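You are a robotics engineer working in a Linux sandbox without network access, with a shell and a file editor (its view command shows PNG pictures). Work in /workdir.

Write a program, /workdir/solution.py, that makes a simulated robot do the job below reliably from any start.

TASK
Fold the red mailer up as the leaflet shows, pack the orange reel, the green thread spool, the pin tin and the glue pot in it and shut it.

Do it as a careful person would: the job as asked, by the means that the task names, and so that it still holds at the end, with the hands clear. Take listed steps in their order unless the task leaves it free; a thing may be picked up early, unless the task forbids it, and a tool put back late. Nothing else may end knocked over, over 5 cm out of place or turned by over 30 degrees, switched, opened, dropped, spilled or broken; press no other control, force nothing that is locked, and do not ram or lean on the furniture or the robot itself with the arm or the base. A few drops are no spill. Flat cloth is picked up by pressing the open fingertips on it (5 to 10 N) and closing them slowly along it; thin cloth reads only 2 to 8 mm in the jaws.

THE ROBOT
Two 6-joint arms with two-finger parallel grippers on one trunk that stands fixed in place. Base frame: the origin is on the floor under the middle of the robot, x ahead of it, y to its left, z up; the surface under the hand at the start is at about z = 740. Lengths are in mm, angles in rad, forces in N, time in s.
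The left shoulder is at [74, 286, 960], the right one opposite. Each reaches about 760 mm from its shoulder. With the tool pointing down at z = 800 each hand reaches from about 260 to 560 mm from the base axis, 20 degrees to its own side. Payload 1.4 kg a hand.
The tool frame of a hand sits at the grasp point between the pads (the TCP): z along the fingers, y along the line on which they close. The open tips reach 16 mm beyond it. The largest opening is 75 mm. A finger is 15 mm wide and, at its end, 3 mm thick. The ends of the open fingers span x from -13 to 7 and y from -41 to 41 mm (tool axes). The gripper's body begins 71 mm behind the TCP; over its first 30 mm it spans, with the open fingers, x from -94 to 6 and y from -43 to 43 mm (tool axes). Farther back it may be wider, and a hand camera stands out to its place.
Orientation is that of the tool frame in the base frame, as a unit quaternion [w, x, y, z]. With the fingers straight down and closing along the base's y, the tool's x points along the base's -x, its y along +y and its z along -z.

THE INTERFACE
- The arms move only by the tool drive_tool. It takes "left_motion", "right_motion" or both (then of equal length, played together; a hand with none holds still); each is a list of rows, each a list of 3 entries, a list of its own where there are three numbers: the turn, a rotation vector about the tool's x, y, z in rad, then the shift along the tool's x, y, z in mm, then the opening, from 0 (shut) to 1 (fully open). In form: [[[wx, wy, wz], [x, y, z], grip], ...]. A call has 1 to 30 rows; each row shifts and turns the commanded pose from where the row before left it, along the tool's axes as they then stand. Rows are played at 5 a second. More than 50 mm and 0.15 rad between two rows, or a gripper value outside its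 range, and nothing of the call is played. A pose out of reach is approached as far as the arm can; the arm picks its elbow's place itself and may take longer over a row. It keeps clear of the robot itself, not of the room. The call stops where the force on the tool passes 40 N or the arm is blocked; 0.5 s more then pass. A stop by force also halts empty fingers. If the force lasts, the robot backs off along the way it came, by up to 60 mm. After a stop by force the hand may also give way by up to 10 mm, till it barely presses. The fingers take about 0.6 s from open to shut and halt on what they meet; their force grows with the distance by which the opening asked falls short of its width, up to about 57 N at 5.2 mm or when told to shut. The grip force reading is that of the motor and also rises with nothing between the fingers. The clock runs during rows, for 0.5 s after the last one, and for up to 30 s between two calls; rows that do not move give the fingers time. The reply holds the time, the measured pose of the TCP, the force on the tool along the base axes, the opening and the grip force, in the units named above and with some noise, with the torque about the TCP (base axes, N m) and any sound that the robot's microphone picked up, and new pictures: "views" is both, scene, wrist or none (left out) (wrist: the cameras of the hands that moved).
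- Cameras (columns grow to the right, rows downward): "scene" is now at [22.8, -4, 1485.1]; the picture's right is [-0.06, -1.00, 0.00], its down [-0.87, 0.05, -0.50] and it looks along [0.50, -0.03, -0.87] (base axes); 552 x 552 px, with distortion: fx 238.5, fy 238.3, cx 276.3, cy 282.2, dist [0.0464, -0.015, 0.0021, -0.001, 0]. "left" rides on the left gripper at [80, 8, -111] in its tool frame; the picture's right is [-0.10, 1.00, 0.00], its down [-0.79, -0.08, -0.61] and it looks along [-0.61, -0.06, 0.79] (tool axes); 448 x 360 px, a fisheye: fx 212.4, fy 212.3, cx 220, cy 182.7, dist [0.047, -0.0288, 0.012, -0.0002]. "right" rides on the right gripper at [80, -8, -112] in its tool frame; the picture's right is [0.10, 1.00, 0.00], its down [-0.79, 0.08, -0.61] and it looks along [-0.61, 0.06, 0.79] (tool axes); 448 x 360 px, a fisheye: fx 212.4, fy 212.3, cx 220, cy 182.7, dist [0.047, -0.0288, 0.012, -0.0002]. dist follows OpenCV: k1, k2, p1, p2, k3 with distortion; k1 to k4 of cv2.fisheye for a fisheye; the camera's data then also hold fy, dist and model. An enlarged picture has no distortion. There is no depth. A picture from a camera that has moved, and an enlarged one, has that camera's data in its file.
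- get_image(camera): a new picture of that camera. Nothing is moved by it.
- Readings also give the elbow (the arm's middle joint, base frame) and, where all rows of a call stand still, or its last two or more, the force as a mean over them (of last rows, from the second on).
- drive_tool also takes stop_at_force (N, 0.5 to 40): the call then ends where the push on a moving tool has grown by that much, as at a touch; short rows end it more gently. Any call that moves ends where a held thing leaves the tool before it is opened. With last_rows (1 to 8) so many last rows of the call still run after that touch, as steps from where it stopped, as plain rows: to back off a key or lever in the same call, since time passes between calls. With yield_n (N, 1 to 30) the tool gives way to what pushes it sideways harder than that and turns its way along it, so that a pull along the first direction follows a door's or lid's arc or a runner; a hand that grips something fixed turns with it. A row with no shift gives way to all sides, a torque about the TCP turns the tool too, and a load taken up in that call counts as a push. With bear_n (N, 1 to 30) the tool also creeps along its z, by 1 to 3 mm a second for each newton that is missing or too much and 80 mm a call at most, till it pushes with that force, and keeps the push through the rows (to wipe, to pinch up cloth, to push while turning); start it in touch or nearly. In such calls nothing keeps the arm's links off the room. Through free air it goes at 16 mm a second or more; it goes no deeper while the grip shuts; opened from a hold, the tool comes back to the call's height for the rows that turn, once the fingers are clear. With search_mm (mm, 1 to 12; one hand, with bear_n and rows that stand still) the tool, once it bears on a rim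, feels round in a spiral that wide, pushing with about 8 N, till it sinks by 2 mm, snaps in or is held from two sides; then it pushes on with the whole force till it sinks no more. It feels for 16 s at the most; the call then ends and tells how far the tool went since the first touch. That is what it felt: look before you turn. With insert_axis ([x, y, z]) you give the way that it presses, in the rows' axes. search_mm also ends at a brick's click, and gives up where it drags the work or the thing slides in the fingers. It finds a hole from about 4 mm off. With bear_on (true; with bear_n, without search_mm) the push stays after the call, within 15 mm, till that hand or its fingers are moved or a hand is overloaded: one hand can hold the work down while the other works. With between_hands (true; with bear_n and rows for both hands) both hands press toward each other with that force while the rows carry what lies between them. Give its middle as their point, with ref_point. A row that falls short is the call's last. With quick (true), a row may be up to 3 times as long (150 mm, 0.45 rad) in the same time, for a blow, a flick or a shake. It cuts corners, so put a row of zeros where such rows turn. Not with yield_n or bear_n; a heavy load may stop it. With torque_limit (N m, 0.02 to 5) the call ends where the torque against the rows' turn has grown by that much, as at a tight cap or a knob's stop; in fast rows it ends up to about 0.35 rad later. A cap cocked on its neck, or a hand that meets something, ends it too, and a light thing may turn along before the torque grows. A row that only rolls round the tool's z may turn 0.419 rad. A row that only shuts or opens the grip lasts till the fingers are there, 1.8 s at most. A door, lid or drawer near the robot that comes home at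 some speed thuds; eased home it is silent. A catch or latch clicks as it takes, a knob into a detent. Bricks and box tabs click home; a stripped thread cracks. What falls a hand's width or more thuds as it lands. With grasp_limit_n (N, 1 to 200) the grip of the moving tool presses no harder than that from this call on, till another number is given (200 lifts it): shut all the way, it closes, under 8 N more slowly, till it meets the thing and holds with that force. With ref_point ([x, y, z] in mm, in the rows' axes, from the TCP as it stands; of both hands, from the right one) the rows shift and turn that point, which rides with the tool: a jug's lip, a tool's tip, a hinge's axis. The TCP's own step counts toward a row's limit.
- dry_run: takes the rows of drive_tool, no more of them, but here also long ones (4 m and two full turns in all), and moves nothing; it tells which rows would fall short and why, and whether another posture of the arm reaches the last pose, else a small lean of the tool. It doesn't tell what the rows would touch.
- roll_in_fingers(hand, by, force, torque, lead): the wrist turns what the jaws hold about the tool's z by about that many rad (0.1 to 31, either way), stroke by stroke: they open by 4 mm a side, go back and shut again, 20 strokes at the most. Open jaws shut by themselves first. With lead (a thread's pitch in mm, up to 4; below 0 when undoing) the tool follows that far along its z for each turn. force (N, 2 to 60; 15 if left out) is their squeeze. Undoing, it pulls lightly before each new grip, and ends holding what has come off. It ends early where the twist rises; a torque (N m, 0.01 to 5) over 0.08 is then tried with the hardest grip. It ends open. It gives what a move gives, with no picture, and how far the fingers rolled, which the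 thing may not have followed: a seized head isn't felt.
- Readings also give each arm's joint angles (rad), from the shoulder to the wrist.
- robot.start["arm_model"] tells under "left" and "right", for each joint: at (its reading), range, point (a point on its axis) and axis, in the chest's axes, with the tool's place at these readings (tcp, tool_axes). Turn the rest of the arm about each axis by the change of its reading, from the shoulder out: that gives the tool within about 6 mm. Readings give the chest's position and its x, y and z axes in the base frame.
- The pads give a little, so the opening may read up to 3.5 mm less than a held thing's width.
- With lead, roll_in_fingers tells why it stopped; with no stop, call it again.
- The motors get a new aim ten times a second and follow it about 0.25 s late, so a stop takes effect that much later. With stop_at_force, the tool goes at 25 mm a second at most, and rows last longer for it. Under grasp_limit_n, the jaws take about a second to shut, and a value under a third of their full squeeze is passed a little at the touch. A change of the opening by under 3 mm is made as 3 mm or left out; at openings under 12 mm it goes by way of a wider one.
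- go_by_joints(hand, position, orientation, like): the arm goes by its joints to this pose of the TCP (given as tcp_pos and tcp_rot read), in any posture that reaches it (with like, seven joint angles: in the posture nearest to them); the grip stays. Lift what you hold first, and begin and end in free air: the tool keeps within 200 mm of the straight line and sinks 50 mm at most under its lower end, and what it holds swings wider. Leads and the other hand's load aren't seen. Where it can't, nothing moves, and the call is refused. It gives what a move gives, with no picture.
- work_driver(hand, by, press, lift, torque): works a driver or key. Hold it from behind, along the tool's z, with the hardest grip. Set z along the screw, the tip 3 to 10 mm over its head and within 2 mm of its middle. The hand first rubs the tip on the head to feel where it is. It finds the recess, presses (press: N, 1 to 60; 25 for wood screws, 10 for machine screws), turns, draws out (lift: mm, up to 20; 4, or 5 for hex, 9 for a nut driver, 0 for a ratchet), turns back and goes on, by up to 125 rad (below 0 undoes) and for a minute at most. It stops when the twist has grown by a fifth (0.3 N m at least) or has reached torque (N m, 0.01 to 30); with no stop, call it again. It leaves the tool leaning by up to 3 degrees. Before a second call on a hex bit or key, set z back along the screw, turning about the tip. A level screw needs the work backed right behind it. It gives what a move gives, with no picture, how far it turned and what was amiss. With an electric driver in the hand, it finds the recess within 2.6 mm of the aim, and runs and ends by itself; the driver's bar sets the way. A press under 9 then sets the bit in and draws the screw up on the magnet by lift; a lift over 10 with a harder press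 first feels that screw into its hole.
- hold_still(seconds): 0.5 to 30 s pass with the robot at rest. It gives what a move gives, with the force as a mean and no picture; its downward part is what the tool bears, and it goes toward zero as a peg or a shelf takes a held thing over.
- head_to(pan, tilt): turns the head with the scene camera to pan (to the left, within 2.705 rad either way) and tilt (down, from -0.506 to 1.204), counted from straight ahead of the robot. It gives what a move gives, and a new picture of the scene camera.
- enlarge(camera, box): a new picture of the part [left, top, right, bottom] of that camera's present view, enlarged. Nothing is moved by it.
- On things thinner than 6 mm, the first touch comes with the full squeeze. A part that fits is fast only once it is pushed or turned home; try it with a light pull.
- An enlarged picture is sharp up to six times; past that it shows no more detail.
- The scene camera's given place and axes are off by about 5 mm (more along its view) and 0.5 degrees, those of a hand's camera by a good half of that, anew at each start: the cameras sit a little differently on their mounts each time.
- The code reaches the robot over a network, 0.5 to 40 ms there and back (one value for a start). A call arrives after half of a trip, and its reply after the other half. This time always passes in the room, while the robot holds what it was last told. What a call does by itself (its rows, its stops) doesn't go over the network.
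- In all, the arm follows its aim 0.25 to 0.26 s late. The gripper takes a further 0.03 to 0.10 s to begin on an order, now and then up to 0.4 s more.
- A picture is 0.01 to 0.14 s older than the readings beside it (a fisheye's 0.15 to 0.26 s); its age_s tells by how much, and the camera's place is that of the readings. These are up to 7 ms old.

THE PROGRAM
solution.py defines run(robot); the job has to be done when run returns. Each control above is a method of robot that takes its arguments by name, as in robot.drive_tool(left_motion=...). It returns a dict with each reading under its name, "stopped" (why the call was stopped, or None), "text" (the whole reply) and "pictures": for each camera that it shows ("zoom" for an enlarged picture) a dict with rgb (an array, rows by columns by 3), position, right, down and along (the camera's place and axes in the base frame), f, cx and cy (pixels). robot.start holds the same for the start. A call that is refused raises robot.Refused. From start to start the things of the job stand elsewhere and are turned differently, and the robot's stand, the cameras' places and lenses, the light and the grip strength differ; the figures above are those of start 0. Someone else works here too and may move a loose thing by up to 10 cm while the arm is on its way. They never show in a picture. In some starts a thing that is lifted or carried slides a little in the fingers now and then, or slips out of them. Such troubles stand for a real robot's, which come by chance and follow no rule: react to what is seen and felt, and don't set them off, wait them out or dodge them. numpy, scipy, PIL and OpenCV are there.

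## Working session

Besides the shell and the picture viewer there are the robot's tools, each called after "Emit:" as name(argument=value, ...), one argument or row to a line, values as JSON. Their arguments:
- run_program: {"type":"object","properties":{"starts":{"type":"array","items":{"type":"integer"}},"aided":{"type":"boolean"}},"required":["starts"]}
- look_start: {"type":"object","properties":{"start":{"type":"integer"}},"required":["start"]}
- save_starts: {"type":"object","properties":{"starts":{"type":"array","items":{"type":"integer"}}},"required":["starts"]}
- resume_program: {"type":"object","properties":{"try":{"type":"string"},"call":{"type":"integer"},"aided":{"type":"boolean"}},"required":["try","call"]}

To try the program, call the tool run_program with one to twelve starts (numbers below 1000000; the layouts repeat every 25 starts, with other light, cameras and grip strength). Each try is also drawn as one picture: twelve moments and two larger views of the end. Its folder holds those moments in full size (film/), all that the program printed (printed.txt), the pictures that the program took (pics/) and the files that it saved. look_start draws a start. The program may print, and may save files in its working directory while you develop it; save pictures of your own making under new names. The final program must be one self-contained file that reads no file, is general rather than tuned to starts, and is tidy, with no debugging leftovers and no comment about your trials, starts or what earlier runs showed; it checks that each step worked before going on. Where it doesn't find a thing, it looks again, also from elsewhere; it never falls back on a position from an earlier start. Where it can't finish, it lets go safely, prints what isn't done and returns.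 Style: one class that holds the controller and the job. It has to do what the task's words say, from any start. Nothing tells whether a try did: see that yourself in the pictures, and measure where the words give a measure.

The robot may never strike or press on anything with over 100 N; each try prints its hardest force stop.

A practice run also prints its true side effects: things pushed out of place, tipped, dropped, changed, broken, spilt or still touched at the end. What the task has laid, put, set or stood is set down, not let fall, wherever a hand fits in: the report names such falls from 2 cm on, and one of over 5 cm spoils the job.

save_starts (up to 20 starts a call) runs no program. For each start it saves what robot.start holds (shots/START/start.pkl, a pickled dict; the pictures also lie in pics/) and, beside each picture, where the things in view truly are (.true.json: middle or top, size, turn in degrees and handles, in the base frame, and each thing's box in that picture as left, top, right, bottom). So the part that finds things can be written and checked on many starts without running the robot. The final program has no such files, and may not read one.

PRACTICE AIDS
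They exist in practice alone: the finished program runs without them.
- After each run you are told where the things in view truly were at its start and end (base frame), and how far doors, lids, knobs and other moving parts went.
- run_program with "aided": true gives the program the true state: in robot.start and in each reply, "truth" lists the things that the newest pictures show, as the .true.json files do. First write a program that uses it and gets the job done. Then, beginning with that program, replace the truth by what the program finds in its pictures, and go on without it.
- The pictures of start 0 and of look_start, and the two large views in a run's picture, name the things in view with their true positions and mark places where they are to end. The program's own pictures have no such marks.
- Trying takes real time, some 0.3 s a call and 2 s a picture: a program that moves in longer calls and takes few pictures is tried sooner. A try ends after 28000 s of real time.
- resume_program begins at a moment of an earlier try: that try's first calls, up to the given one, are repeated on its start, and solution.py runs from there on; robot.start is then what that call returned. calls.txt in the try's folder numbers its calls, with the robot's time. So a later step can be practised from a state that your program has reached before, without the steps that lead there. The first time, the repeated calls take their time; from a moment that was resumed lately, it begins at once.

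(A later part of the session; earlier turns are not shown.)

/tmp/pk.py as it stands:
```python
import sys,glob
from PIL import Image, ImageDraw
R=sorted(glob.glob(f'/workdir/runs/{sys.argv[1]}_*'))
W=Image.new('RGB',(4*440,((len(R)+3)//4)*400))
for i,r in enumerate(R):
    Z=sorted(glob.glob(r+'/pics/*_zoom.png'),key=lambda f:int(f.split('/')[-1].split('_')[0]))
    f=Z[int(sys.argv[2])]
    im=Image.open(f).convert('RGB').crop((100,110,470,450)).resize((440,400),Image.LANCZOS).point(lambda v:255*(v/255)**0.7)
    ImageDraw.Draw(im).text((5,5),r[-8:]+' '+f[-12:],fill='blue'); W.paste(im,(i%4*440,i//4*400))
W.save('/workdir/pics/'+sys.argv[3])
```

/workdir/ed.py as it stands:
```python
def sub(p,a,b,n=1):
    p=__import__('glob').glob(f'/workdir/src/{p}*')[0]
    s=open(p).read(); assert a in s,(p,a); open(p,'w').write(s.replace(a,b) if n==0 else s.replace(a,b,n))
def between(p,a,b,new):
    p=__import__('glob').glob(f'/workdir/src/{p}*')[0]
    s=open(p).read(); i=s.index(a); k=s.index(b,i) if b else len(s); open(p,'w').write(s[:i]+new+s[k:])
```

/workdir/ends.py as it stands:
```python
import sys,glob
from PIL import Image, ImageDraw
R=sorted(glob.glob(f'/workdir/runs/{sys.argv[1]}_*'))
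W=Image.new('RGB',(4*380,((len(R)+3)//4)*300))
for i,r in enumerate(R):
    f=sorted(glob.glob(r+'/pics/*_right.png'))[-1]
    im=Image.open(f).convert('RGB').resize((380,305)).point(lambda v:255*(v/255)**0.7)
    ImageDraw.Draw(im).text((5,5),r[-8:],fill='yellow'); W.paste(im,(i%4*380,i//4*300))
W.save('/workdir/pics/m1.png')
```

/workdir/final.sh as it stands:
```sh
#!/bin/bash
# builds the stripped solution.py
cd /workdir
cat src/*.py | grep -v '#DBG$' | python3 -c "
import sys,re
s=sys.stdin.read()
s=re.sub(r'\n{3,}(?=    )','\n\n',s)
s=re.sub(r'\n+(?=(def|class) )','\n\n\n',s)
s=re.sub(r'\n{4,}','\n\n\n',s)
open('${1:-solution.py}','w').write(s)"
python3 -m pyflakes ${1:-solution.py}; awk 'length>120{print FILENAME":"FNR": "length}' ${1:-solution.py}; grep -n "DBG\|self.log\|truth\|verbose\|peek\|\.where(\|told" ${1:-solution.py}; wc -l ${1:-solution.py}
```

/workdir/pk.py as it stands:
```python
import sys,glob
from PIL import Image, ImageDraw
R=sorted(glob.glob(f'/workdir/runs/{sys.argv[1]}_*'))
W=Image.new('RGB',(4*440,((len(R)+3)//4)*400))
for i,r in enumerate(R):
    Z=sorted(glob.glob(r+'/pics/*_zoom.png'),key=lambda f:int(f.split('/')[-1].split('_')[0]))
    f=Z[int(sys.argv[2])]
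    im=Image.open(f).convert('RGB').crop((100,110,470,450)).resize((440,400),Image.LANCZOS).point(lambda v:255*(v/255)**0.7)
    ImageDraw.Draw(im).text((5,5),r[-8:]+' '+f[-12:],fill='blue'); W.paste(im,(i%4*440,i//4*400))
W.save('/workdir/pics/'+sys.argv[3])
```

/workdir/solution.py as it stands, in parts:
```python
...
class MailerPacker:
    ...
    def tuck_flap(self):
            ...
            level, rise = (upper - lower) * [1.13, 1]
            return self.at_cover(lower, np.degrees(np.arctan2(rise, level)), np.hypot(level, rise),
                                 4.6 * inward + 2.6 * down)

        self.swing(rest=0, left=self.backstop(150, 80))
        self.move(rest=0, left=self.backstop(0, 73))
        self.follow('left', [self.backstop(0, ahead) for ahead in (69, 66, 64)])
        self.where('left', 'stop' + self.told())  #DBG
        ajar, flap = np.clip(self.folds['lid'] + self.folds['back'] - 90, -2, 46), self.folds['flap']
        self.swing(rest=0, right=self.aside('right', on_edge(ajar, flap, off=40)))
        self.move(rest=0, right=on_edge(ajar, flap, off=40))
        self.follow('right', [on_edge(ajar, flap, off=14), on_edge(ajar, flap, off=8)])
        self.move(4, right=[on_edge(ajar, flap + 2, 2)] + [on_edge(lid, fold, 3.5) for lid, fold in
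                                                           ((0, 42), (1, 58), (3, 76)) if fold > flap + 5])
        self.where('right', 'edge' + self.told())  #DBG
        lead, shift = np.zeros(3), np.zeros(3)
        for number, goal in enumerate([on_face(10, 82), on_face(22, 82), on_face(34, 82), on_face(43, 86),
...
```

View /workdir/pics/m1.png

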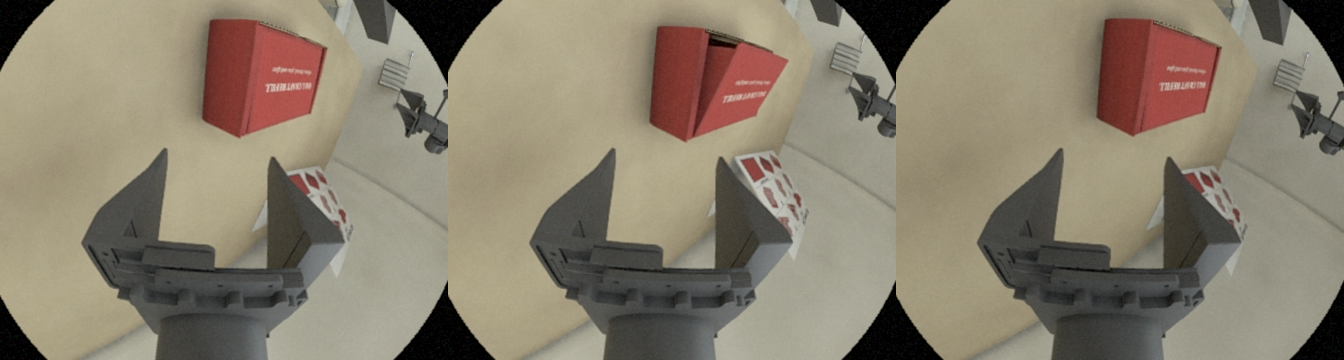

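```bash
cd /workdir && python3 - <<'E'
from ed import *
sub('80',"- 90, -2, 46)","- 90, -3, 46)")
E
./final.sh && cp solution.py final_v2.py && diff final_v1.py final_v2.py
```

```text
572:        arm.way = np.where(moved, np.sign(q - arm.turning_point), arm.way)
573:        arm.turning_point = np.where(moved, q, arm.turning_point)
1772 solution.py
98c98
<               most=(-0.12, -0.33, 1), tilt=33, past=17, entry=(8, -24), spot=(16, -24), stowed=43),
---
>               most=(-0.12, -0.33, 1), tilt=33, past=17, entry=(8, -22), spot=(16, -20.5), stowed=43),
736c736
<             return self.pose + change[:3], folds
---
>             return self.pose + change[:3], {**folds, 'lid': min(folds['lid'], 90)}
1647c1647
<         ajar, flap = min(self.folds['lid'] + self.folds['back'] - 90, 46), self.folds['flap']
---
>         ajar, flap = np.clip(self.folds['lid'] + self.folds['back'] - 90, -3, 46), self.folds['flap']
1679a1680,1696
>     def settle_lid(self):
>         """Tap the back wall, so that a thing under the flap's edge slides away from it, and press the lid again."""
>         def on_lid(up, press=0):
>             return self.beside('right', 0, up, 25, ahead=-30, lift=-press)
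> 
>         self.swing(rest=0, left=self.backstop(150, 115))
>         self.move(left=self.backstop(0, 115))
>         self.move(42, left=self.backstop(0, 40))
>         self.move(rest=0, left=[self.backstop(0, 73), self.backstop(170, 74)])
>         self.stand_back()
>         self.survey()
>         self.swing(rest=0, right=self.aside('right', on_lid(120)))
>         self.move(rest=0, right=[on_lid(120), on_lid(100)])
>         self.move(3, right=[on_lid(66, 2), on_lid(62, 10)])
>         self.move(10, rest=0, right=[on_lid(62), on_lid(120), self.aside('right', on_lid(120))])
>         self.stand_back()
> 
1686,1687c1703,1707
<         self.tuck_flap()
<         self.press_lid()
---
>         if self.folds['lid'] > 66:
>             self.settle_lid()
>         else:
>             self.tuck_flap()
>             self.press_lid()
1689a1710,1718
>     def gap_under_lid(self, view):
>         """How wide a band of the shaded wing a view from the right shows under the lid's edge, near its front."""
>         shut = {**self.folds, 'lid': 90, 'flap': 90}
>         change = fit_rim(lambda trial: (nudged(view, trial), self.pose, shut), np.repeat([15, 0.05], 3),
>                          (14, 10, 6, 4, 3))[0]
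>         strip = np.array([[self.at([x, y, 61]) for x in range(20, 84)] for y in range(-44, -24, 2)])
>         light = np.median(sample(view.tones[..., 2], project(nudged(view, change), strip)), 0)
>         return np.sum(light < light[:30].max() - 0.25)
> 
1691c1720
<         """Look from above and from the side how far the lid and its flap are folded."""
---
>         """Look from above where the box is, and from the side whether its lid is right down."""
1693,1699c1722,1727
<         if self.folds['lid'] > 55:
<             pose = self.pose
<             self.swing(rest=2, right=self.beside('right', 160, 95, 45, OPEN, ahead=45, veer=0))
<             self.fit_mailer(self.hand_view('right'), {'lid': 50, 'flap': 45})
<             self.pose = pose
<             self.stand_back('right')
<         return self.folds['lid'] > 84
---
>         self.swing(rest=2, right=self.beside('right', 160, 95, 45, OPEN, ahead=45, veer=0))
>         pose, view = self.pose, self.hand_view('right')
>         self.stand_back('right')
>         self.fit_mailer(view, {'lid': 50, 'flap': 45})
>         self.pose = pose
>         return self.folds['lid'] > 66 and self.gap_under_lid(view) < 6
python3.13: No module named pyflakes
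```

Emit:
run_program(
  starts=[403,404,406,407,408,410,411,412,413,414,416,418],
)

```text
start 403: the program ran to its end; ended at 1301 s after 726 calls; force stops 0; side effects: none; picture: runs/107_start403/film.png
truly, at the start (base frame, mm): red mailer middle [475.0, -125.0, 741.0], turned 100.0 degrees; orange reel middle [268.0, 217.0, 748.0], turned -113.0 degrees; red mailer inside top [471.0, -126.0, 743.0], turned 100.0 degrees; green thread spool middle [360.0, 155.0, 753.0], turned 135.0 degrees; pin tin middle [254.0, -371.0, 748.0], turned -78.0 degrees; glue pot middle [365.0, -428.0, 753.0], turned 30.0 degrees; red mailer right lid wing middle [288.0, -53.0, 741.0], turned to 0.0 degrees (shut 90.0, open 0.0); red mailer left lid wing middle [324.0, -257.0, 741.0], turned to 0.0 degrees (shut 90.0, open 0.0); red mailer right back ear middle [371.0, -27.0, 741.0], turned to 0.0 degrees (shut 90.0, open 0.0); red mailer lid middle [307.0, -155.0, 741.0], turned to -0.0 degrees (shut 90.0, open 0.0); red mailer left back ear middle [411.0, -253.0, 741.0], turned to 0.0 degrees (shut 90.0, open 0.0); red mailer tuck flap middle [227.0, -169.0, 741.0], turned to -0.0 degrees (shut 90.0, open 0.0); red mailer back wall middle [390.0, -140.0, 741.0], turned to -0.0 degrees (shut 90.0, open 0.0); red mailer right inner wall middle [442.0, 60.0, 741.0], turned to 0.0 degrees (shut 90.0, open 0.0); red mailer right wall top middle [447.0, 28.0, 741.0], turned to 0.0 degrees (shut 90.0, open 0.0); red mailer right outer wall middle [453.0, -4.0, 741.0], turned to -0.0 degrees (shut 90.0, open 0.0)
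truly, at the end (base frame, mm): red mailer middle [406.0, -4.0, 741.0], turned -88.0 degrees; green thread spool middle [391.0, 17.0, 756.0], turned 171.0 degrees
truly, parts that move: red mailer right lid wing turns from 90 (shut) to 0 (open) degrees: 0 at the start, 0 to 161.7 on the way, 89 at the end; red mailer left lid wing turns from 90 (shut) to 0 (open) degrees: 0 at the start, 0 to 171.6 on the way, 90 at the end; red mailer right back ear turns from 90 (shut) to 0 (open) degrees: 0 at the start, -70.1 to 158.5 on the way, 89.5 at the end; red mailer lid turns from 90 (shut) to 0 (open) degrees: -0 at the start, -7.7 to 91.1 on the way, 91.1 at the end; red mailer left back ear turns from 90 (shut) to 0 (open) degrees: 0 at the start, -70.1 to 162.5 on the way, 89.5 at the end; red mailer tuck flap turns from 90 (shut) to 0 (open) degrees: -0 at the start, -0 to 115 on the way, 88.4 at the end; red mailer back wall turns from 90 (shut) to 0 (open) degrees: -0 at the start, -0 to 160.8 on the way, 91.3 at the end; red mailer right inner wall turns from 90 (shut) to 0 (open) degrees: 0 at the start, -1.3 to 110.1 on the way, 91.9 at the end
The mailer is folded, packed and shut.

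start 404: the program ran to its end; ended at 1346 s after 757 calls; force stops 0; side effects: none; picture: runs/107_start404/film.png
truly, at the start (base frame, mm): red mailer middle [422.0, -47.0, 741.0], turned -74.0 degrees; orange reel middle [388.0, 238.0, 748.0], turned 33.0 degrees; red mailer inside top [426.0, -46.0, 743.0], turned -74.0 degrees; green thread spool middle [548.0, 208.0, 753.0], turned 175.0 degrees; pin tin middle [320.0, -359.0, 748.0], turned 100.0 degrees; glue pot middle [427.0, -370.0, 753.0], turned 153.0 degrees; red mailer right front ear middle [372.0, -181.0, 741.0], turned to -0.0 degrees (shut 90.0, open 0.0); red mailer left inner wall middle [372.0, 134.0, 741.0], turned to 0.0 degrees (shut 90.0, open 0.0); red mailer left wall top middle [381.0, 103.0, 741.0], turned to 0.0 degrees (shut 90.0, open 0.0); red mailer left front ear middle [310.0, 41.0, 741.0], turned to -0.0 degrees (shut 90.0, open 0.0); red mailer left outer wall middle [390.0, 71.0, 741.0], turned to -0.0 degrees (shut 90.0, open 0.0); red mailer right outer wall middle [455.0, -166.0, 741.0], turned to -0.0 degrees (shut 90.0, open 0.0); red mailer right wall top middle [464.0, -198.0, 741.0], turned to 0.0 degrees (shut 90.0, open 0.0); red mailer right inner wall middle [473.0, -229.0, 741.0], turned to 0.0 degrees (shut 90.0, open 0.0); red mailer front wall middle [340.0, -70.0, 741.0], turned to 0.0 degrees (shut 90.0, open 0.0); red mailer left back ear middle [473.0, 86.0, 741.0], turned to 0.0 degrees (shut 90.0, open 0.0)
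truly, at the end (base frame, mm): red mailer middle [407.0, -4.0, 741.0], turned -85.0 degrees; green thread spool middle [392.0, 17.0, 756.0], turned -166.0 degrees
truly, parts that move: red mailer right front ear turns from 90 (shut) to 0 (open) degrees: -0 at the start, -36.1 to 165.8 on the way, 89.5 at the end; red mailer left inner wall turns from 90 (shut) to 0 (open) degrees: 0 at the start, -0.1 to 111.1 on the way, 91 at the end; red mailer left wall top turns from 90 (shut) to 0 (open) degrees: 0 at the start, -0.1 to 99.4 on the way, 88.3 at the end; red mailer left front ear turns from 90 (shut) to 0 (open) degrees: -0 at the start, -36.1 to 167.3 on the way, 89.5 at the end; red mailer left outer wall turns from 90 (shut) to 0 (open) degrees: -0 at the start, -0 to 90.4 on the way, 89.5 at the end; red mailer right outer wall turns from 90 (shut) to 0 (open) degrees: -0 at the start, -0 to 90.5 on the way, 89.5 at the end; red mailer right wall top turns from 90 (shut) to 0 (open) degrees: 0 at the start, -0.1 to 99 on the way, 89.6 at the end; red mailer right inner wall turns from 90 (shut) to 0 (open) degrees: 0 at the start, -0.1 to 107.7 on the way, 89.8 at the end
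The mailer is folded, packed and shut.

start 406: the program ran to its end; ended at 1259 s after 714 calls; force stops 0; side effects: none; picture: runs/107_start406/film.png
truly, at the start (base frame, mm): red mailer middle [417.0, 49.0, 741.0], turned -95.0 degrees; orange reel middle [315.0, 294.0, 748.0], turned -19.0 degrees; red mailer inside top [421.0, 49.0, 743.0], turned -95.0 degrees; green thread spool middle [551.0, 243.0, 753.0], turned 107.0 degrees; pin tin middle [341.0, -292.0, 748.0], turned 142.0 degrees; glue pot middle [575.0, -150.0, 753.0], turned 16.0 degrees; red mailer left front ear middle [343.0, 171.0, 741.0], turned to -0.0 degrees (shut 90.0, open 0.0); red mailer left outer wall middle [428.0, 172.0, 741.0], turned to -0.0 degrees (shut 90.0, open 0.0); red mailer left wall top middle [431.0, 204.0, 741.0], turned to 0.0 degrees (shut 90.0, open 0.0); red mailer left inner wall middle [434.0, 236.0, 741.0], turned to 0.0 degrees (shut 90.0, open 0.0); red mailer front wall middle [332.0, 57.0, 741.0], turned to 0.0 degrees (shut 90.0, open 0.0); red mailer right front ear middle [323.0, -58.0, 741.0], turned to -0.0 degrees (shut 90.0, open 0.0); red mailer left back ear middle [512.0, 156.0, 741.0], turned to 0.0 degrees (shut 90.0, open 0.0); red mailer right outer wall middle [406.0, -74.0, 741.0], turned to -0.0 degrees (shut 90.0, open 0.0); red mailer right wall top middle [403.0, -106.0, 741.0], turned to 0.0 degrees (shut 90.0, open 0.0); red mailer right inner wall middle [401.0, -138.0, 741.0], turned to 0.0 degrees (shut 90.0, open 0.0)
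truly, at the end (base frame, mm): red mailer middle [406.0, -8.0, 741.0], turned -87.0 degrees; green thread spool middle [390.0, 10.0, 756.0], turned 107.0 degrees
truly, parts that move: red mailer left front ear turns from 90 (shut) to 0 (open) degrees: -0 at the start, -30.2 to 164.4 on the way, 89.5 at the end; red mailer left outer wall turns from 90 (shut) to 0 (open) degrees: -0 at the start, -0 to 90.4 on the way, 89.5 at the end; red mailer left wall top turns from 90 (shut) to 0 (open) degrees: 0 at the start, 0 to 99.5 on the way, 89.5 at the end; red mailer left inner wall turns from 90 (shut) to 0 (open) degrees: 0 at the start, -0.1 to 110.2 on the way, 89.8 at the end; red mailer front wall turns from 90 (shut) to 0 (open) degrees: 0 at the start, 0 to 149.3 on the way, 89.2 at the end; red mailer right front ear turns from 90 (shut) to 0 (open) degrees: -0 at the start, -30.2 to 163.9 on the way, 89.5 at the end; red mailer left back ear turns from 90 (shut) to 0 (open) degrees: 0 at the start, -72.3 to 160.2 on the way, 89.5 at the end; red mailer right outer wall turns from 90 (shut) to 0 (open) degrees: -0 at the start, -0 to 90.5 on the way, 89.5 at the end
Setback: the grip missed the orange reel
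The mailer is folded, packed and shut.

start 407: the program ran to its end; ended at 1355 s after 788 calls; force stops 1, the hardest at 40 N; side effects: none; picture: runs/107_start407/film.png
truly, at the start (base frame, mm): red mailer middle [485.0, -96.0, 741.0], turned -94.0 degrees; orange reel middle [454.0, 232.0, 748.0], turned -117.0 degrees; red mailer inside top [489.0, -96.0, 743.0], turned -94.0 degrees; green thread spool middle [350.0, 134.0, 753.0], turned -84.0 degrees; pin tin middle [527.0, -379.0, 748.0], turned 38.0 degrees; glue pot middle [637.0, -408.0, 753.0], turned -61.0 degrees; red mailer left front ear middle [409.0, 25.0, 741.0], turned to -0.0 degrees (shut 90.0, open 0.0); red mailer front wall middle [399.0, -89.0, 741.0], turned to 0.0 degrees (shut 90.0, open 0.0); red mailer left wall top middle [497.0, 60.0, 741.0], turned to 0.0 degrees (shut 90.0, open 0.0); red mailer left outer wall middle [494.0, 27.0, 741.0], turned to -0.0 degrees (shut 90.0, open 0.0); red mailer left inner wall middle [499.0, 92.0, 741.0], turned to 0.0 degrees (shut 90.0, open 0.0); red mailer right front ear middle [392.0, -204.0, 741.0], turned to -0.0 degrees (shut 90.0, open 0.0); red mailer left back ear middle [578.0, 12.0, 741.0], turned to 0.0 degrees (shut 90.0, open 0.0); red mailer right inner wall middle [470.0, -283.0, 741.0], turned to 0.0 degrees (shut 90.0, open 0.0); red mailer back wall middle [571.0, -102.0, 741.0], turned to -0.0 degrees (shut 90.0, open 0.0); red mailer right outer wall middle [475.0, -218.0, 741.0], turned to -0.0 degrees (shut 90.0, open 0.0)
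truly, at the end (base frame, mm): red mailer middle [406.0, -4.0, 741.0], turned -88.0 degrees; green thread spool middle [391.0, 14.0, 756.0], turned -42.0 degrees
truly, parts that move: red mailer left front ear turns from 90 (shut) to 0 (open) degrees: -0 at the start, -34.2 to 165.8 on the way, 89.5 at the end; red mailer front wall turns from 90 (shut) to 0 (open) degrees: 0 at the start, 0 to 150.5 on the way, 89.2 at the end; red mailer left wall top turns from 90 (shut) to 0 (open) degrees: 0 at the start, -0.1 to 99.5 on the way, 89 at the end; red mailer left outer wall turns from 90 (shut) to 0 (open) degrees: -0 at the start, -0 to 90.5 on the way, 89.5 at the end; red mailer left inner wall turns from 90 (shut) to 0 (open) degrees: 0 at the start, -0.1 to 111.1 on the way, 90.3 at the end; red mailer right front ear turns from 90 (shut) to 0 (open) degrees: -0 at the start, -34.2 to 164.7 on the way, 89.5 at the end; red mailer left back ear turns from 90 (shut) to 0 (open) degrees: 0 at the start, -73.6 to 160.7 on the way, 89.5 at the end; red mailer right inner wall turns from 90 (shut) to 0 (open) degrees: 0 at the start, -1.4 to 107.2 on the way, 89.9 at the end
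Setback: stopped in row 7 (right hand): the held thing left the tool; the commanded pose is now the measured one
Setback: stopped in row 6 (right hand): the force on the tool passed its limit at 40 N (the readings are from after the stop); the commanded pose is now the measured one
The mailer is folded, packed and shut.

start 408: the program ran to its end; ended at 1338 s after 758 calls; force stops 1, the hardest at 40 N; side effects: none; picture: runs/107_start408/film.png
truly, at the start (base frame, mm): red mailer middle [436.0, 106.0, 741.0], turned -90.0 degrees; orange reel middle [599.0, 316.0, 748.0], turned -169.0 degrees; red mailer inside top [440.0, 106.0, 743.0], turned -90.0 degrees; green thread spool middle [366.0, 457.0, 753.0], turned 88.0 degrees; pin tin middle [590.0, -194.0, 748.0], turned 52.0 degrees; glue pot middle [357.0, -196.0, 753.0], turned 10.0 degrees; red mailer left front ear middle [351.0, 221.0, 741.0], turned to -0.0 degrees (shut 90.0, open 0.0); red mailer right front ear middle [351.0, -9.0, 741.0], turned to -0.0 degrees (shut 90.0, open 0.0); red mailer left wall top middle [436.0, 262.0, 741.0], turned to 0.0 degrees (shut 90.0, open 0.0); red mailer left outer wall middle [436.0, 229.0, 741.0], turned to -0.0 degrees (shut 90.0, open 0.0); red mailer left inner wall middle [435.0, 295.0, 741.0], turned to 0.0 degrees (shut 90.0, open 0.0); red mailer front wall middle [350.0, 106.0, 741.0], turned to 0.0 degrees (shut 90.0, open 0.0); red mailer right wall top middle [436.0, -49.0, 741.0], turned to 0.0 degrees (shut 90.0, open 0.0); red mailer right inner wall middle [436.0, -82.0, 741.0], turned to 0.0 degrees (shut 90.0, open 0.0); red mailer right outer wall middle [436.0, -17.0, 741.0], turned to -0.0 degrees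 (shut 90.0, open 0.0); red mailer left back ear middle [520.0, 221.0, 741.0], turned to 0.0 degrees (shut 90.0, open 0.0)
truly, at the end (base frame, mm): red mailer middle [409.0, -10.0, 741.0], turned -88.0 degrees; green thread spool middle [396.0, 11.0, 756.0], turned 44.0 degrees
truly, parts that move: red mailer left front ear turns from 90 (shut) to 0 (open) degrees: -0 at the start, -32.4 to 163 on the way, 89.5 at the end; red mailer right front ear turns from 90 (shut) to 0 (open) degrees: -0 at the start, -32.4 to 165.3 on the way, 89.5 at the end; red mailer left wall top turns from 90 (shut) to 0 (open) degrees: 0 at the start, 0 to 99.5 on the way, 88.4 at the end; red mailer left outer wall turns from 90 (shut) to 0 (open) degrees: -0 at the start, -0 to 90.5 on the way, 89.5 at the end; red mailer left inner wall turns from 90 (shut) to 0 (open) degrees: 0 at the start, -0.1 to 107.1 on the way, 90.9 at the end; red mailer front wall turns from 90 (shut) to 0 (open) degrees: 0 at the start, -0.1 to 149.9 on the way, 89.2 at the end; red mailer right wall top turns from 90 (shut) to 0 (open) degrees: 0 at the start, -0.2 to 98.4 on the way, 87.6 at the end; red mailer right inner wall turns from 90 (shut) to 0 (open) degrees: 0 at the start, -1.4 to 108.1 on the way, 91.7 at the end
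Setback: stopped in row 4 (right hand): the force on the tool passed its limit at 40 N (the readings are from after the stop); the commanded pose is now the measured one
The mailer is folded, packed and shut.

start 410: the program ran to its end; ended at 1330 s after 752 calls; force stops 0; side effects: none; picture: runs/107_start410/film.png
truly, at the start (base frame, mm): red mailer middle [476.0, 43.0, 741.0], turned 158.0 degrees; orange reel middle [419.0, 251.0, 748.0], turned 119.0 degrees; red mailer inside top [475.0, 39.0, 743.0], turned 158.0 degrees; green thread spool middle [546.0, 239.0, 753.0], turned -1.0 degrees; pin tin middle [764.0, -145.0, 748.0], turned -47.0 degrees; glue pot middle [511.0, -327.0, 753.0], turned -135.0 degrees; red mailer right lid wing middle [316.0, -77.0, 741.0], turned to 0.0 degrees (shut 90.0, open 0.0); red mailer tuck flap middle [383.0, -190.0, 741.0], turned to -0.0 degrees (shut 90.0, open 0.0); red mailer lid middle [413.0, -115.0, 741.0], turned to -0.0 degrees (shut 90.0, open 0.0); red mailer right back ear middle [338.0, 7.0, 741.0], turned to 0.0 degrees (shut 90.0, open 0.0); red mailer back wall middle [444.0, -37.0, 741.0], turned to -0.0 degrees (shut 90.0, open 0.0); red mailer left lid wing middle [509.0, -155.0, 741.0], turned to 0.0 degrees (shut 90.0, open 0.0); red mailer right outer wall middle [362.0, 89.0, 741.0], turned to -0.0 degrees (shut 90.0, open 0.0); red mailer right wall top middle [332.0, 101.0, 741.0], turned to -0.0 degrees (shut 90.0, open 0.0); red mailer right inner wall middle [302.0, 113.0, 741.0], turned to -0.0 degrees (shut 90.0, open 0.0); red mailer left back ear middle [551.0, -79.0, 741.0], turned to 0.0 degrees (shut 90.0, open 0.0)
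truly, at the end (base frame, mm): red mailer middle [417.0, -1.0, 741.0], turned -89.0 degrees; green thread spool middle [399.0, 17.0, 756.0], turned -2.0 degrees
truly, parts that move: red mailer right lid wing turns from 90 (shut) to 0 (open) degrees: 0 at the start, 0 to 166.2 on the way, 89.1 at the end; red mailer tuck flap turns from 90 (shut) to 0 (open) degrees: -0 at the start, -0 to 113.4 on the way, 88.3 at the end; red mailer lid turns from 90 (shut) to 0 (open) degrees: -0 at the start, -6.4 to 91.3 on the way, 91.3 at the end; red mailer right back ear turns from 90 (shut) to 0 (open) degrees: 0 at the start, -65.4 to 162.9 on the way, 89.5 at the end; red mailer back wall turns from 90 (shut) to 0 (open) degrees: -0 at the start, -0 to 159.7 on the way, 91.1 at the end; red mailer left lid wing turns from 90 (shut) to 0 (open) degrees: 0 at the start, 0 to 172 on the way, 91.9 at the end; red mailer right outer wall turns from 90 (shut) to 0 (open) degrees: -0 at the start, -0.1 to 90.5 on the way, 89.5 at the end; red mailer right wall top turns from 90 (shut) to 0 (open) degrees: -0 at the start, -0.1 to 99.5 on the way, 88.6 at the end
Setback: the glue pot is no longer where it was
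The mailer is folded, packed and shut.

start 411: the program ran to its end; ended at 1371 s after 756 calls; force stops 0; side effects: none; picture: runs/107_start411/film.png
truly, at the start (base frame, mm): red mailer middle [396.0, -145.0, 741.0], turned -81.0 degrees; orange reel middle [459.0, 253.0, 748.0], turned 139.0 degrees; red mailer inside top [400.0, -144.0, 743.0], turned -81.0 degrees; green thread spool middle [539.0, 73.0, 753.0], turned -165.0 degrees; pin tin middle [489.0, -415.0, 748.0], turned 164.0 degrees; glue pot middle [708.0, -226.0, 753.0], turned -157.0 degrees; red mailer right front ear middle [331.0, -272.0, 741.0], turned to -0.0 degrees (shut 90.0, open 0.0); red mailer right outer wall middle [416.0, -266.0, 741.0], turned to -0.0 degrees (shut 90.0, open 0.0); red mailer right wall top middle [421.0, -298.0, 741.0], turned to 0.0 degrees (shut 90.0, open 0.0); red mailer front wall middle [311.0, -159.0, 741.0], turned to 0.0 degrees (shut 90.0, open 0.0); red mailer right inner wall middle [426.0, -330.0, 741.0], turned to 0.0 degrees (shut 90.0, open 0.0); red mailer right back ear middle [498.0, -244.0, 741.0], turned to 0.0 degrees (shut 90.0, open 0.0); red mailer left inner wall middle [365.0, 41.0, 741.0], turned to 0.0 degrees (shut 90.0, open 0.0); red mailer back wall middle [481.0, -131.0, 741.0], turned to -0.0 degrees (shut 90.0, open 0.0); red mailer left front ear middle [293.0, -45.0, 741.0], turned to -0.0 degrees (shut 90.0, open 0.0); red mailer left wall top middle [370.0, 9.0, 741.0], turned to 0.0 degrees (shut 90.0, open 0.0)
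truly, at the end (base frame, mm): red mailer middle [411.0, -4.0, 741.0], turned -86.0 degrees; green thread spool middle [391.0, 13.0, 756.0], turned -132.0 degrees
truly, parts that move: red mailer right front ear turns from 90 (shut) to 0 (open) degrees: -0 at the start, -33.3 to 166.5 on the way, 89.5 at the end; red mailer right outer wall turns from 90 (shut) to 0 (open) degrees: -0 at the start, -0 to 90.4 on the way, 89.5 at the end; red mailer right wall top turns from 90 (shut) to 0 (open) degrees: 0 at the start, 0 to 99.5 on the way, 89 at the end; red mailer front wall turns from 90 (shut) to 0 (open) degrees: 0 at the start, 0 to 150.2 on the way, 89.1 at the end; red mailer right inner wall turns from 90 (shut) to 0 (open) degrees: 0 at the start, -1.5 to 110 on the way, 90.3 at the end; red mailer right back ear turns from 90 (shut) to 0 (open) degrees: 0 at the start, -69.5 to 163.2 on the way, 89.5 at the end; red mailer left inner wall turns from 90 (shut) to 0 (open) degrees: 0 at the start, -0.1 to 111.9 on the way, 91.6 at the end; red mailer back wall turns from 90 (shut) to 0 (open) degrees: -0 at the start, -0 to 160.6 on the way, 91.3 at the end
The mailer is folded, packed and shut.

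start 412: the program ran to its end; ended at 1327 s after 740 calls; force stops 0; side effects: none; picture: runs/107_start412/film.png
truly, at the start (base frame, mm): red mailer middle [373.0, -74.0, 741.0], turned 115.0 degrees; orange reel middle [407.0, 182.0, 748.0], turned -148.0 degrees; red mailer inside top [369.0, -76.0, 743.0], turned 115.0 degrees; green thread spool middle [369.0, 300.0, 753.0], turned -48.0 degrees; pin tin middle [464.0, -344.0, 748.0], turned -51.0 degrees; glue pot middle [314.0, -416.0, 753.0], turned 65.0 degrees; red mailer right inner wall middle [293.0, 96.0, 741.0], turned to 0.0 degrees (shut 90.0, open 0.0); red mailer right wall top middle [307.0, 67.0, 741.0], turned to 0.0 degrees (shut 90.0, open 0.0); red mailer right outer wall middle [321.0, 37.0, 741.0], turned to -0.0 degrees (shut 90.0, open 0.0); red mailer right front ear middle [401.0, 66.0, 741.0], turned to -0.0 degrees (shut 90.0, open 0.0); red mailer left back ear middle [345.0, -214.0, 741.0], turned to 0.0 degrees (shut 90.0, open 0.0); red mailer right back ear middle [247.0, -6.0, 741.0], turned to 0.0 degrees (shut 90.0, open 0.0); red mailer left lid wing middle [262.0, -241.0, 741.0], turned to 0.0 degrees (shut 90.0, open 0.0); red mailer left wall top middle [439.0, -215.0, 741.0], turned to 0.0 degrees (shut 90.0, open 0.0); red mailer left inner wall middle [453.0, -245.0, 741.0], turned to 0.0 degrees (shut 90.0, open 0.0); red mailer left outer wall middle [425.0, -186.0, 741.0], turned to -0.0 degrees (shut 90.0, open 0.0)
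truly, at the end (base frame, mm): red mailer middle [402.0, -6.0, 741.0], turned -90.0 degrees; green thread spool middle [386.0, 19.0, 756.0], turned -22.0 degrees
truly, parts that move: red mailer right inner wall turns from 90 (shut) to 0 (open) degrees: 0 at the start, 0 to 110.4 on the way, 90.4 at the end; red mailer right wall top turns from 90 (shut) to 0 (open) degrees: 0 at the start, -0.1 to 98.4 on the way, 89 at the end; red mailer right outer wall turns from 90 (shut) to 0 (open) degrees: -0 at the start, -0 to 90.5 on the way, 89.5 at the end; red mailer right front ear turns from 90 (shut) to 0 (open) degrees: -0 at the start, -29.1 to 166 on the way, 89.5 at the end; red mailer left back ear turns from 90 (shut) to 0 (open) degrees: 0 at the start, -74.6 to 158.8 on the way, 89.5 at the end; red mailer right back ear turns from 90 (shut) to 0 (open) degrees: 0 at the start, -74.6 to 158.6 on the way, 89.5 at the end; red mailer left lid wing turns from 90 (shut) to 0 (open) degrees: 0 at the start, 0 to 160.4 on the way, 89 at the end; red mailer left wall top turns from 90 (shut) to 0 (open) degrees: 0 at the start, 0 to 99 on the way, 88.2 at the end
Setback: the green thread spool is no longer where it was
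The mailer is folded, packed and shut.

start 413: the program ran to its end; ended at 1190 s after 704 calls; force stops 0; side effects: none; picture: runs/107_start413/film.png
truly, at the start (base frame, mm): red mailer middle [337.0, -35.0, 741.0], turned -105.0 degrees; orange reel middle [446.0, 334.0, 748.0], turned 167.0 degrees; red mailer inside top [340.0, -36.0, 743.0], turned -105.0 degrees; green thread spool middle [328.0, 351.0, 753.0], turned 114.0 degrees; pin tin middle [312.0, -332.0, 748.0], turned 51.0 degrees; glue pot middle [457.0, -304.0, 753.0], turned -109.0 degrees; red mailer right back ear middle [389.0, -167.0, 741.0], turned to 0.0 degrees (shut 90.0, open 0.0); red mailer right wall top middle [296.0, -185.0, 741.0], turned to 0.0 degrees (shut 90.0, open 0.0); red mailer right outer wall middle [305.0, -153.0, 741.0], turned to -0.0 degrees (shut 90.0, open 0.0); red mailer right inner wall middle [288.0, -216.0, 741.0], turned to 0.0 degrees (shut 90.0, open 0.0); red mailer right lid wing middle [475.0, -179.0, 741.0], turned to 0.0 degrees (shut 90.0, open 0.0); red mailer back wall middle [420.0, -57.0, 741.0], turned to -0.0 degrees (shut 90.0, open 0.0); red mailer right front ear middle [225.0, -124.0, 741.0], turned to -0.0 degrees (shut 90.0, open 0.0); red mailer lid middle [501.0, -79.0, 741.0], turned to -0.0 degrees (shut 90.0, open 0.0); red mailer left front ear middle [284.0, 98.0, 741.0], turned to -0.0 degrees (shut 90.0, open 0.0); red mailer front wall middle [254.0, -12.0, 741.0], turned to 0.0 degrees (shut 90.0, open 0.0)
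truly, at the end (base frame, mm): red mailer middle [400.0, 23.0, 741.0], turned -92.0 degrees; orange reel middle [428.0, 358.0, 748.0], turned 166.0 degrees; red mailer inside top [404.0, 23.0, 743.0], turned -92.0 degrees; green thread spool middle [328.0, 351.0, 753.0], turned 114.0 degrees; pin tin middle [412.0, -407.0, 748.0], turned 92.0 degrees; glue pot middle [519.0, -404.0, 753.0], turned -109.0 degrees; red mailer left inner wall middle [408.0, 211.0, 742.0], turned to -0.1 degrees (shut 90.0, open 0.0); red mailer left wall top middle [406.0, 179.0, 742.0], turned to -0.0 degrees (shut 90.0, open 0.0); red mailer left lid wing middle [460.0, 125.0, 856.0], turned to 0.1 degrees (shut 90.0, open 0.0); red mailer left outer wall middle [405.0, 146.0, 742.0], turned to 0.3 degrees (shut 90.0, open 0.0); red mailer right wall top middle [395.0, -113.0, 787.0], turned to 5.9 degrees (shut 90.0, open 0.0)
truly, parts that move: red mailer right back ear turns from 90 (shut) to 0 (open) degrees: 0 at the start, -74.5 to 162.1 on the way, 86.9 at the end; red mailer right wall top turns from 90 (shut) to 0 (open) degrees: 0 at the start, -9.8 to 60.2 on the way, 5.9 at the end; red mailer right outer wall turns from 90 (shut) to 0 (open) degrees: -0 at the start, -0 to 90.5 on the way, 46.1 at the end; red mailer right inner wall turns from 90 (shut) to 0 (open) degrees: 0 at the start, -0.1 to 131.3 on the way, 75.8 at the end; red mailer right lid wing turns from 90 (shut) to 0 (open) degrees: 0 at the start, 0 to 3 on the way, 1 at the end; red mailer back wall turns from 90 (shut) to 0 (open) degrees: -0 at the start, -0 to 161.8 on the way, 90.7 at the end; red mailer right front ear turns from 90 (shut) to 0 (open) degrees: -0 at the start, -30.9 to 167.1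 on the way, 87.9 at the end; red mailer lid turns from 90 (shut) to 0 (open) degrees: -0 at the start, -8.7 to 8.8 on the way, -0.3 at the end
Not done: rolling the right side, rolling the left side, folding the right wing, folding the left wing, packing the pin tin, packing the orange reel, packing the glue pot, packing the green thread spool, shutting the lid

start 414: the program ran to its end; ended at 1278 s after 732 calls; force stops 0; side effects: none; picture: runs/107_start414/film.png
truly, at the start (base frame, mm): red mailer middle [386.0, -66.0, 741.0], turned -84.0 degrees; orange reel middle [506.0, 219.0, 748.0], turned -11.0 degrees; red mailer inside top [390.0, -66.0, 743.0], turned -84.0 degrees; green thread spool middle [349.0, 288.0, 753.0], turned -95.0 degrees; pin tin middle [556.0, -287.0, 748.0], turned -102.0 degrees; glue pot middle [337.0, -383.0, 753.0], turned -166.0 degrees; red mailer right front ear middle [314.0, -189.0, 741.0], turned to -0.0 degrees (shut 90.0, open 0.0); red mailer right outer wall middle [399.0, -188.0, 741.0], turned to -0.0 degrees (shut 90.0, open 0.0); red mailer right wall top middle [402.0, -221.0, 741.0], turned to 0.0 degrees (shut 90.0, open 0.0); red mailer right inner wall middle [406.0, -253.0, 741.0], turned to 0.0 degrees (shut 90.0, open 0.0); red mailer left front ear middle [289.0, 39.0, 741.0], turned to -0.0 degrees (shut 90.0, open 0.0); red mailer front wall middle [301.0, -75.0, 741.0], turned to 0.0 degrees (shut 90.0, open 0.0); red mailer right back ear middle [482.0, -171.0, 741.0], turned to 0.0 degrees (shut 90.0, open 0.0); red mailer left wall top middle [369.0, 89.0, 741.0], turned to 0.0 degrees (shut 90.0, open 0.0); red mailer left outer wall middle [373.0, 56.0, 741.0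], turned to -0.0 degrees (shut 90.0, open 0.0); red mailer left inner wall middle [366.0, 121.0, 741.0], turned to 0.0 degrees (shut 90.0, open 0.0)
truly, at the end (base frame, mm): red mailer middle [403.0, -8.0, 741.0], turned -87.0 degrees; green thread spool middle [387.0, 10.0, 756.0], turned -110.0 degrees
truly, parts that move: red mailer right front ear turns from 90 (shut) to 0 (open) degrees: -0 at the start, -29.3 to 165.8 on the way, 89.5 at the end; red mailer right outer wall turns from 90 (shut) to 0 (open) degrees: -0 at the start, -0 to 90.5 on the way, 89.5 at the end; red mailer right wall top turns from 90 (shut) to 0 (open) degrees: 0 at the start, -0.1 to 99 on the way, 88 at the end; red mailer right inner wall turns from 90 (shut) to 0 (open) degrees: 0 at the start, -0.1 to 110.1 on the way, 91.3 at the end; red mailer left front ear turns from 90 (shut) to 0 (open) degrees: -0 at the start, -29.3 to 163.3 on the way, 89.5 at the end; red mailer front wall turns from 90 (shut) to 0 (open) degrees: 0 at the start, 0 to 149 on the way, 89.1 at the end; red mailer right back ear turns from 90 (shut) to 0 (open) degrees: 0 at the start, -67 to 163.3 on the way, 89.5 at the end; red mailer left wall top turns from 90 (shut) to 0 (open) degrees: 0 at the start, 0 to 99.5 on the way, 89 at the end
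The mailer is folded, packed and shut.

start 416: the program ran to its end; ended at 1287 s after 725 calls; force stops 0; side effects: none; picture: runs/107_start416/film.png
truly, at the start (base frame, mm): red mailer middle [407.0, 78.0, 741.0], turned -111.0 degrees; orange reel middle [296.0, 398.0, 748.0], turned 172.0 degrees; red mailer inside top [411.0, 77.0, 743.0], turned -111.0 degrees; green thread spool middle [435.0, 336.0, 753.0], turned 124.0 degrees; pin tin middle [534.0, -257.0, 748.0], turned -82.0 degrees; glue pot middle [448.0, -187.0, 753.0], turned -139.0 degrees; red mailer right front ear middle [287.0, 1.0, 741.0], turned to -0.0 degrees (shut 90.0, open 0.0); red mailer right wall top middle [351.0, -67.0, 741.0], turned to 0.0 degrees (shut 90.0, open 0.0); red mailer right inner wall middle [340.0, -97.0, 741.0], turned to 0.0 degrees (shut 90.0, open 0.0); red mailer right outer wall middle [363.0, -36.0, 741.0], turned to -0.0 degrees (shut 90.0, open 0.0); red mailer left front ear middle [369.0, 216.0, 741.0], turned to -0.0 degrees (shut 90.0, open 0.0); red mailer front wall middle [327.0, 109.0, 741.0], turned to 0.0 degrees (shut 90.0, open 0.0); red mailer right back ear middle [445.0, -59.0, 741.0], turned to 0.0 degrees (shut 90.0, open 0.0); red mailer left outer wall middle [451.0, 193.0, 741.0], turned to -0.0 degrees (shut 90.0, open 0.0); red mailer left wall top middle [462.0, 224.0, 741.0], turned to 0.0 degrees (shut 90.0, open 0.0); red mailer left inner wall middle [474.0, 254.0, 741.0], turned to 0.0 degrees (shut 90.0, open 0.0)
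truly, at the end (base frame, mm): red mailer middle [407.0, -3.0, 741.0], turned -87.0 degrees; green thread spool middle [390.0, 16.0, 756.0], turned 125.0 degrees
truly, parts that move: red mailer right front ear turns from 90 (shut) to 0 (open) degrees: -0 at the start, -30.8 to 161.1 on the way, 89.5 at the end; red mailer right wall top turns from 90 (shut) to 0 (open) degrees: 0 at the start, -0.1 to 99.4 on the way, 88.3 at the end; red mailer right inner wall turns from 90 (shut) to 0 (open) degrees: 0 at the start, -1.4 to 110.7 on the way, 91 at the end; red mailer right outer wall turns from 90 (shut) to 0 (open) degrees: -0 at the start, -0 to 90.5 on the way, 89.5 at the end; red mailer left front ear turns from 90 (shut) to 0 (open) degrees: -0 at the start, -30.8 to 160.2 on the way, 89.5 at the end; red mailer front wall turns from 90 (shut) to 0 (open) degrees: 0 at the start, 0 to 149.4 on the way, 89.2 at the end; red mailer right back ear turns from 90 (shut) to 0 (open) degrees: 0 at the start, -70.8 to 166.5 on the way, 89.5 at the end; red mailer left outer wall turns from 90 (shut) to 0 (open) degrees: -0 at the start, -0 to 90.4 on the way, 89.5 at the end
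The mailer is folded, packed and shut.

start 418: the program ran to its end; ended at 1415 s after 800 calls; force stops 1, the hardest at 40 N; side effects: none; picture: runs/107_start418/film.png
truly, at the start (base frame, mm): red mailer middle [498.0, -161.0, 741.0], turned 66.0 degrees; orange reel middle [488.0, 201.0, 748.0], turned -167.0 degrees; red mailer inside top [495.0, -159.0, 743.0], turned 66.0 degrees; green thread spool middle [523.0, 111.0, 753.0], turned -72.0 degrees; pin tin middle [413.0, -429.0, 748.0], turned 74.0 degrees; glue pot middle [701.0, -281.0, 753.0], turned -92.0 degrees; red mailer left inner wall middle [421.0, -332.0, 741.0], turned to 0.0 degrees (shut 90.0, open 0.0); red mailer left wall top middle [434.0, -303.0, 741.0], turned to 0.0 degrees (shut 90.0, open 0.0); red mailer left back ear middle [374.0, -231.0, 741.0], turned to 0.0 degrees (shut 90.0, open 0.0); red mailer left outer wall middle [448.0, -273.0, 741.0], turned to -0.0 degrees (shut 90.0, open 0.0); red mailer left lid wing middle [300.0, -185.0, 741.0], turned to 0.0 degrees (shut 90.0, open 0.0); red mailer left front ear middle [528.0, -300.0, 741.0], turned to -0.0 degrees (shut 90.0, open 0.0); red mailer back wall middle [420.0, -125.0, 741.0], turned to -0.0 degrees (shut 90.0, open 0.0); red mailer lid middle [343.0, -91.0, 741.0], turned to -0.0 degrees (shut 90.0, open 0.0); red mailer front wall middle [577.0, -196.0, 741.0], turned to 0.0 degrees (shut 90.0, open 0.0); red mailer tuck flap middle [269.0, -58.0, 741.0], turned to -0.0 degrees (shut 90.0, open 0.0)
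truly, at the end (base frame, mm): red mailer middle [410.0, -6.0, 741.0], turned -84.0 degrees; green thread spool middle [392.0, 11.0, 756.0], turned -54.0 degrees
truly, parts that move: red mailer left inner wall turns from 90 (shut) to 0 (open) degrees: 0 at the start, -3 to 110.2 on the way, 90.6 at the end; red mailer left wall top turns from 90 (shut) to 0 (open) degrees: 0 at the start, -0.1 to 99.5 on the way, 88.7 at the end; red mailer left back ear turns from 90 (shut) to 0 (open) degrees: 0 at the start, -75.4 to 166.5 on the way, 89.5 at the end; red mailer left outer wall turns from 90 (shut) to 0 (open) degrees: -0 at the start, -0 to 90.5 on the way, 89.5 at the end; red mailer left lid wing turns from 90 (shut) to 0 (open) degrees: 0 at the start, 0 to 168.8 on the way, 89.9 at the end; red mailer left front ear turns from 90 (shut) to 0 (open) degrees: -0 at the start, -31.9 to 164.3 on the way, 89.5 at the end; red mailer back wall turns from 90 (shut) to 0 (open) degrees: -0 at the start, -0 to 162 on the way, 91.1 at the end; red mailer lid turns from 90 (shut) to 0 (open) degrees: -0 at the start, -9.3 to 91.3 on the way, 91.3 at the end
Setback: the orange reel is no longer where it was
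Setback: stopped in row 4 (left hand): the force on the tool passed its limit at 40 N (the readings are from after the stop); the commanded pose is now the measured one
Setback: the glue pot does not come to its place in the box
The mailer is folded, packed and shut.
```

```bash
cd /workdir; for r in runs/107_*; do echo "== $r"; cat $r/printed.txt; done; python3 ends.py 107; python3 pk.py 107 -2 m2.png; python3 pk.py 107 -1 m3.png
```

```text
== runs/107_start403
The mailer is folded, packed and shut.
== runs/107_start404
The mailer is folded, packed and shut.
== runs/107_start406
Setback: the grip missed the orange reel
The mailer is folded, packed and shut.
== runs/107_start407
Setback: stopped in row 7 (right hand): the held thing left the tool; the commanded pose is now the measured one
Setback: stopped in row 6 (right hand): the force on the tool passed its limit at 40 N (the readings are from after the stop); the commanded pose is now the measured one
The mailer is folded, packed and shut.
== runs/107_start408
Setback: stopped in row 4 (right hand): the force on the tool passed its limit at 40 N (the readings are from after the stop); the commanded pose is now the measured one
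The mailer is folded, packed and shut.
== runs/107_start410
Setback: the glue pot is no longer where it was
The mailer is folded, packed and shut.
== runs/107_start411
The mailer is folded, packed and shut.
== runs/107_start412
Setback: the green thread spool is no longer where it was
The mailer is folded, packed and shut.
== runs/107_start413
Not done: rolling the right side, rolling the left side, folding the right wing, folding the left wing, packing the pin tin, packing the orange reel, packing the glue pot, packing the green thread spool, shutting the lid
== runs/107_start414
The mailer is folded, packed and shut.
== runs/107_start416
The mailer is folded, packed and shut.
== runs/107_start418
Setback: the orange reel is no longer where it was
Setback: stopped in row 4 (left hand): the force on the tool passed its limit at 40 N (the readings are from after the stop); the commanded pose is now the measured one
Setback: the glue pot does not come to its place in the box
The mailer is folded, packed and shut.
```

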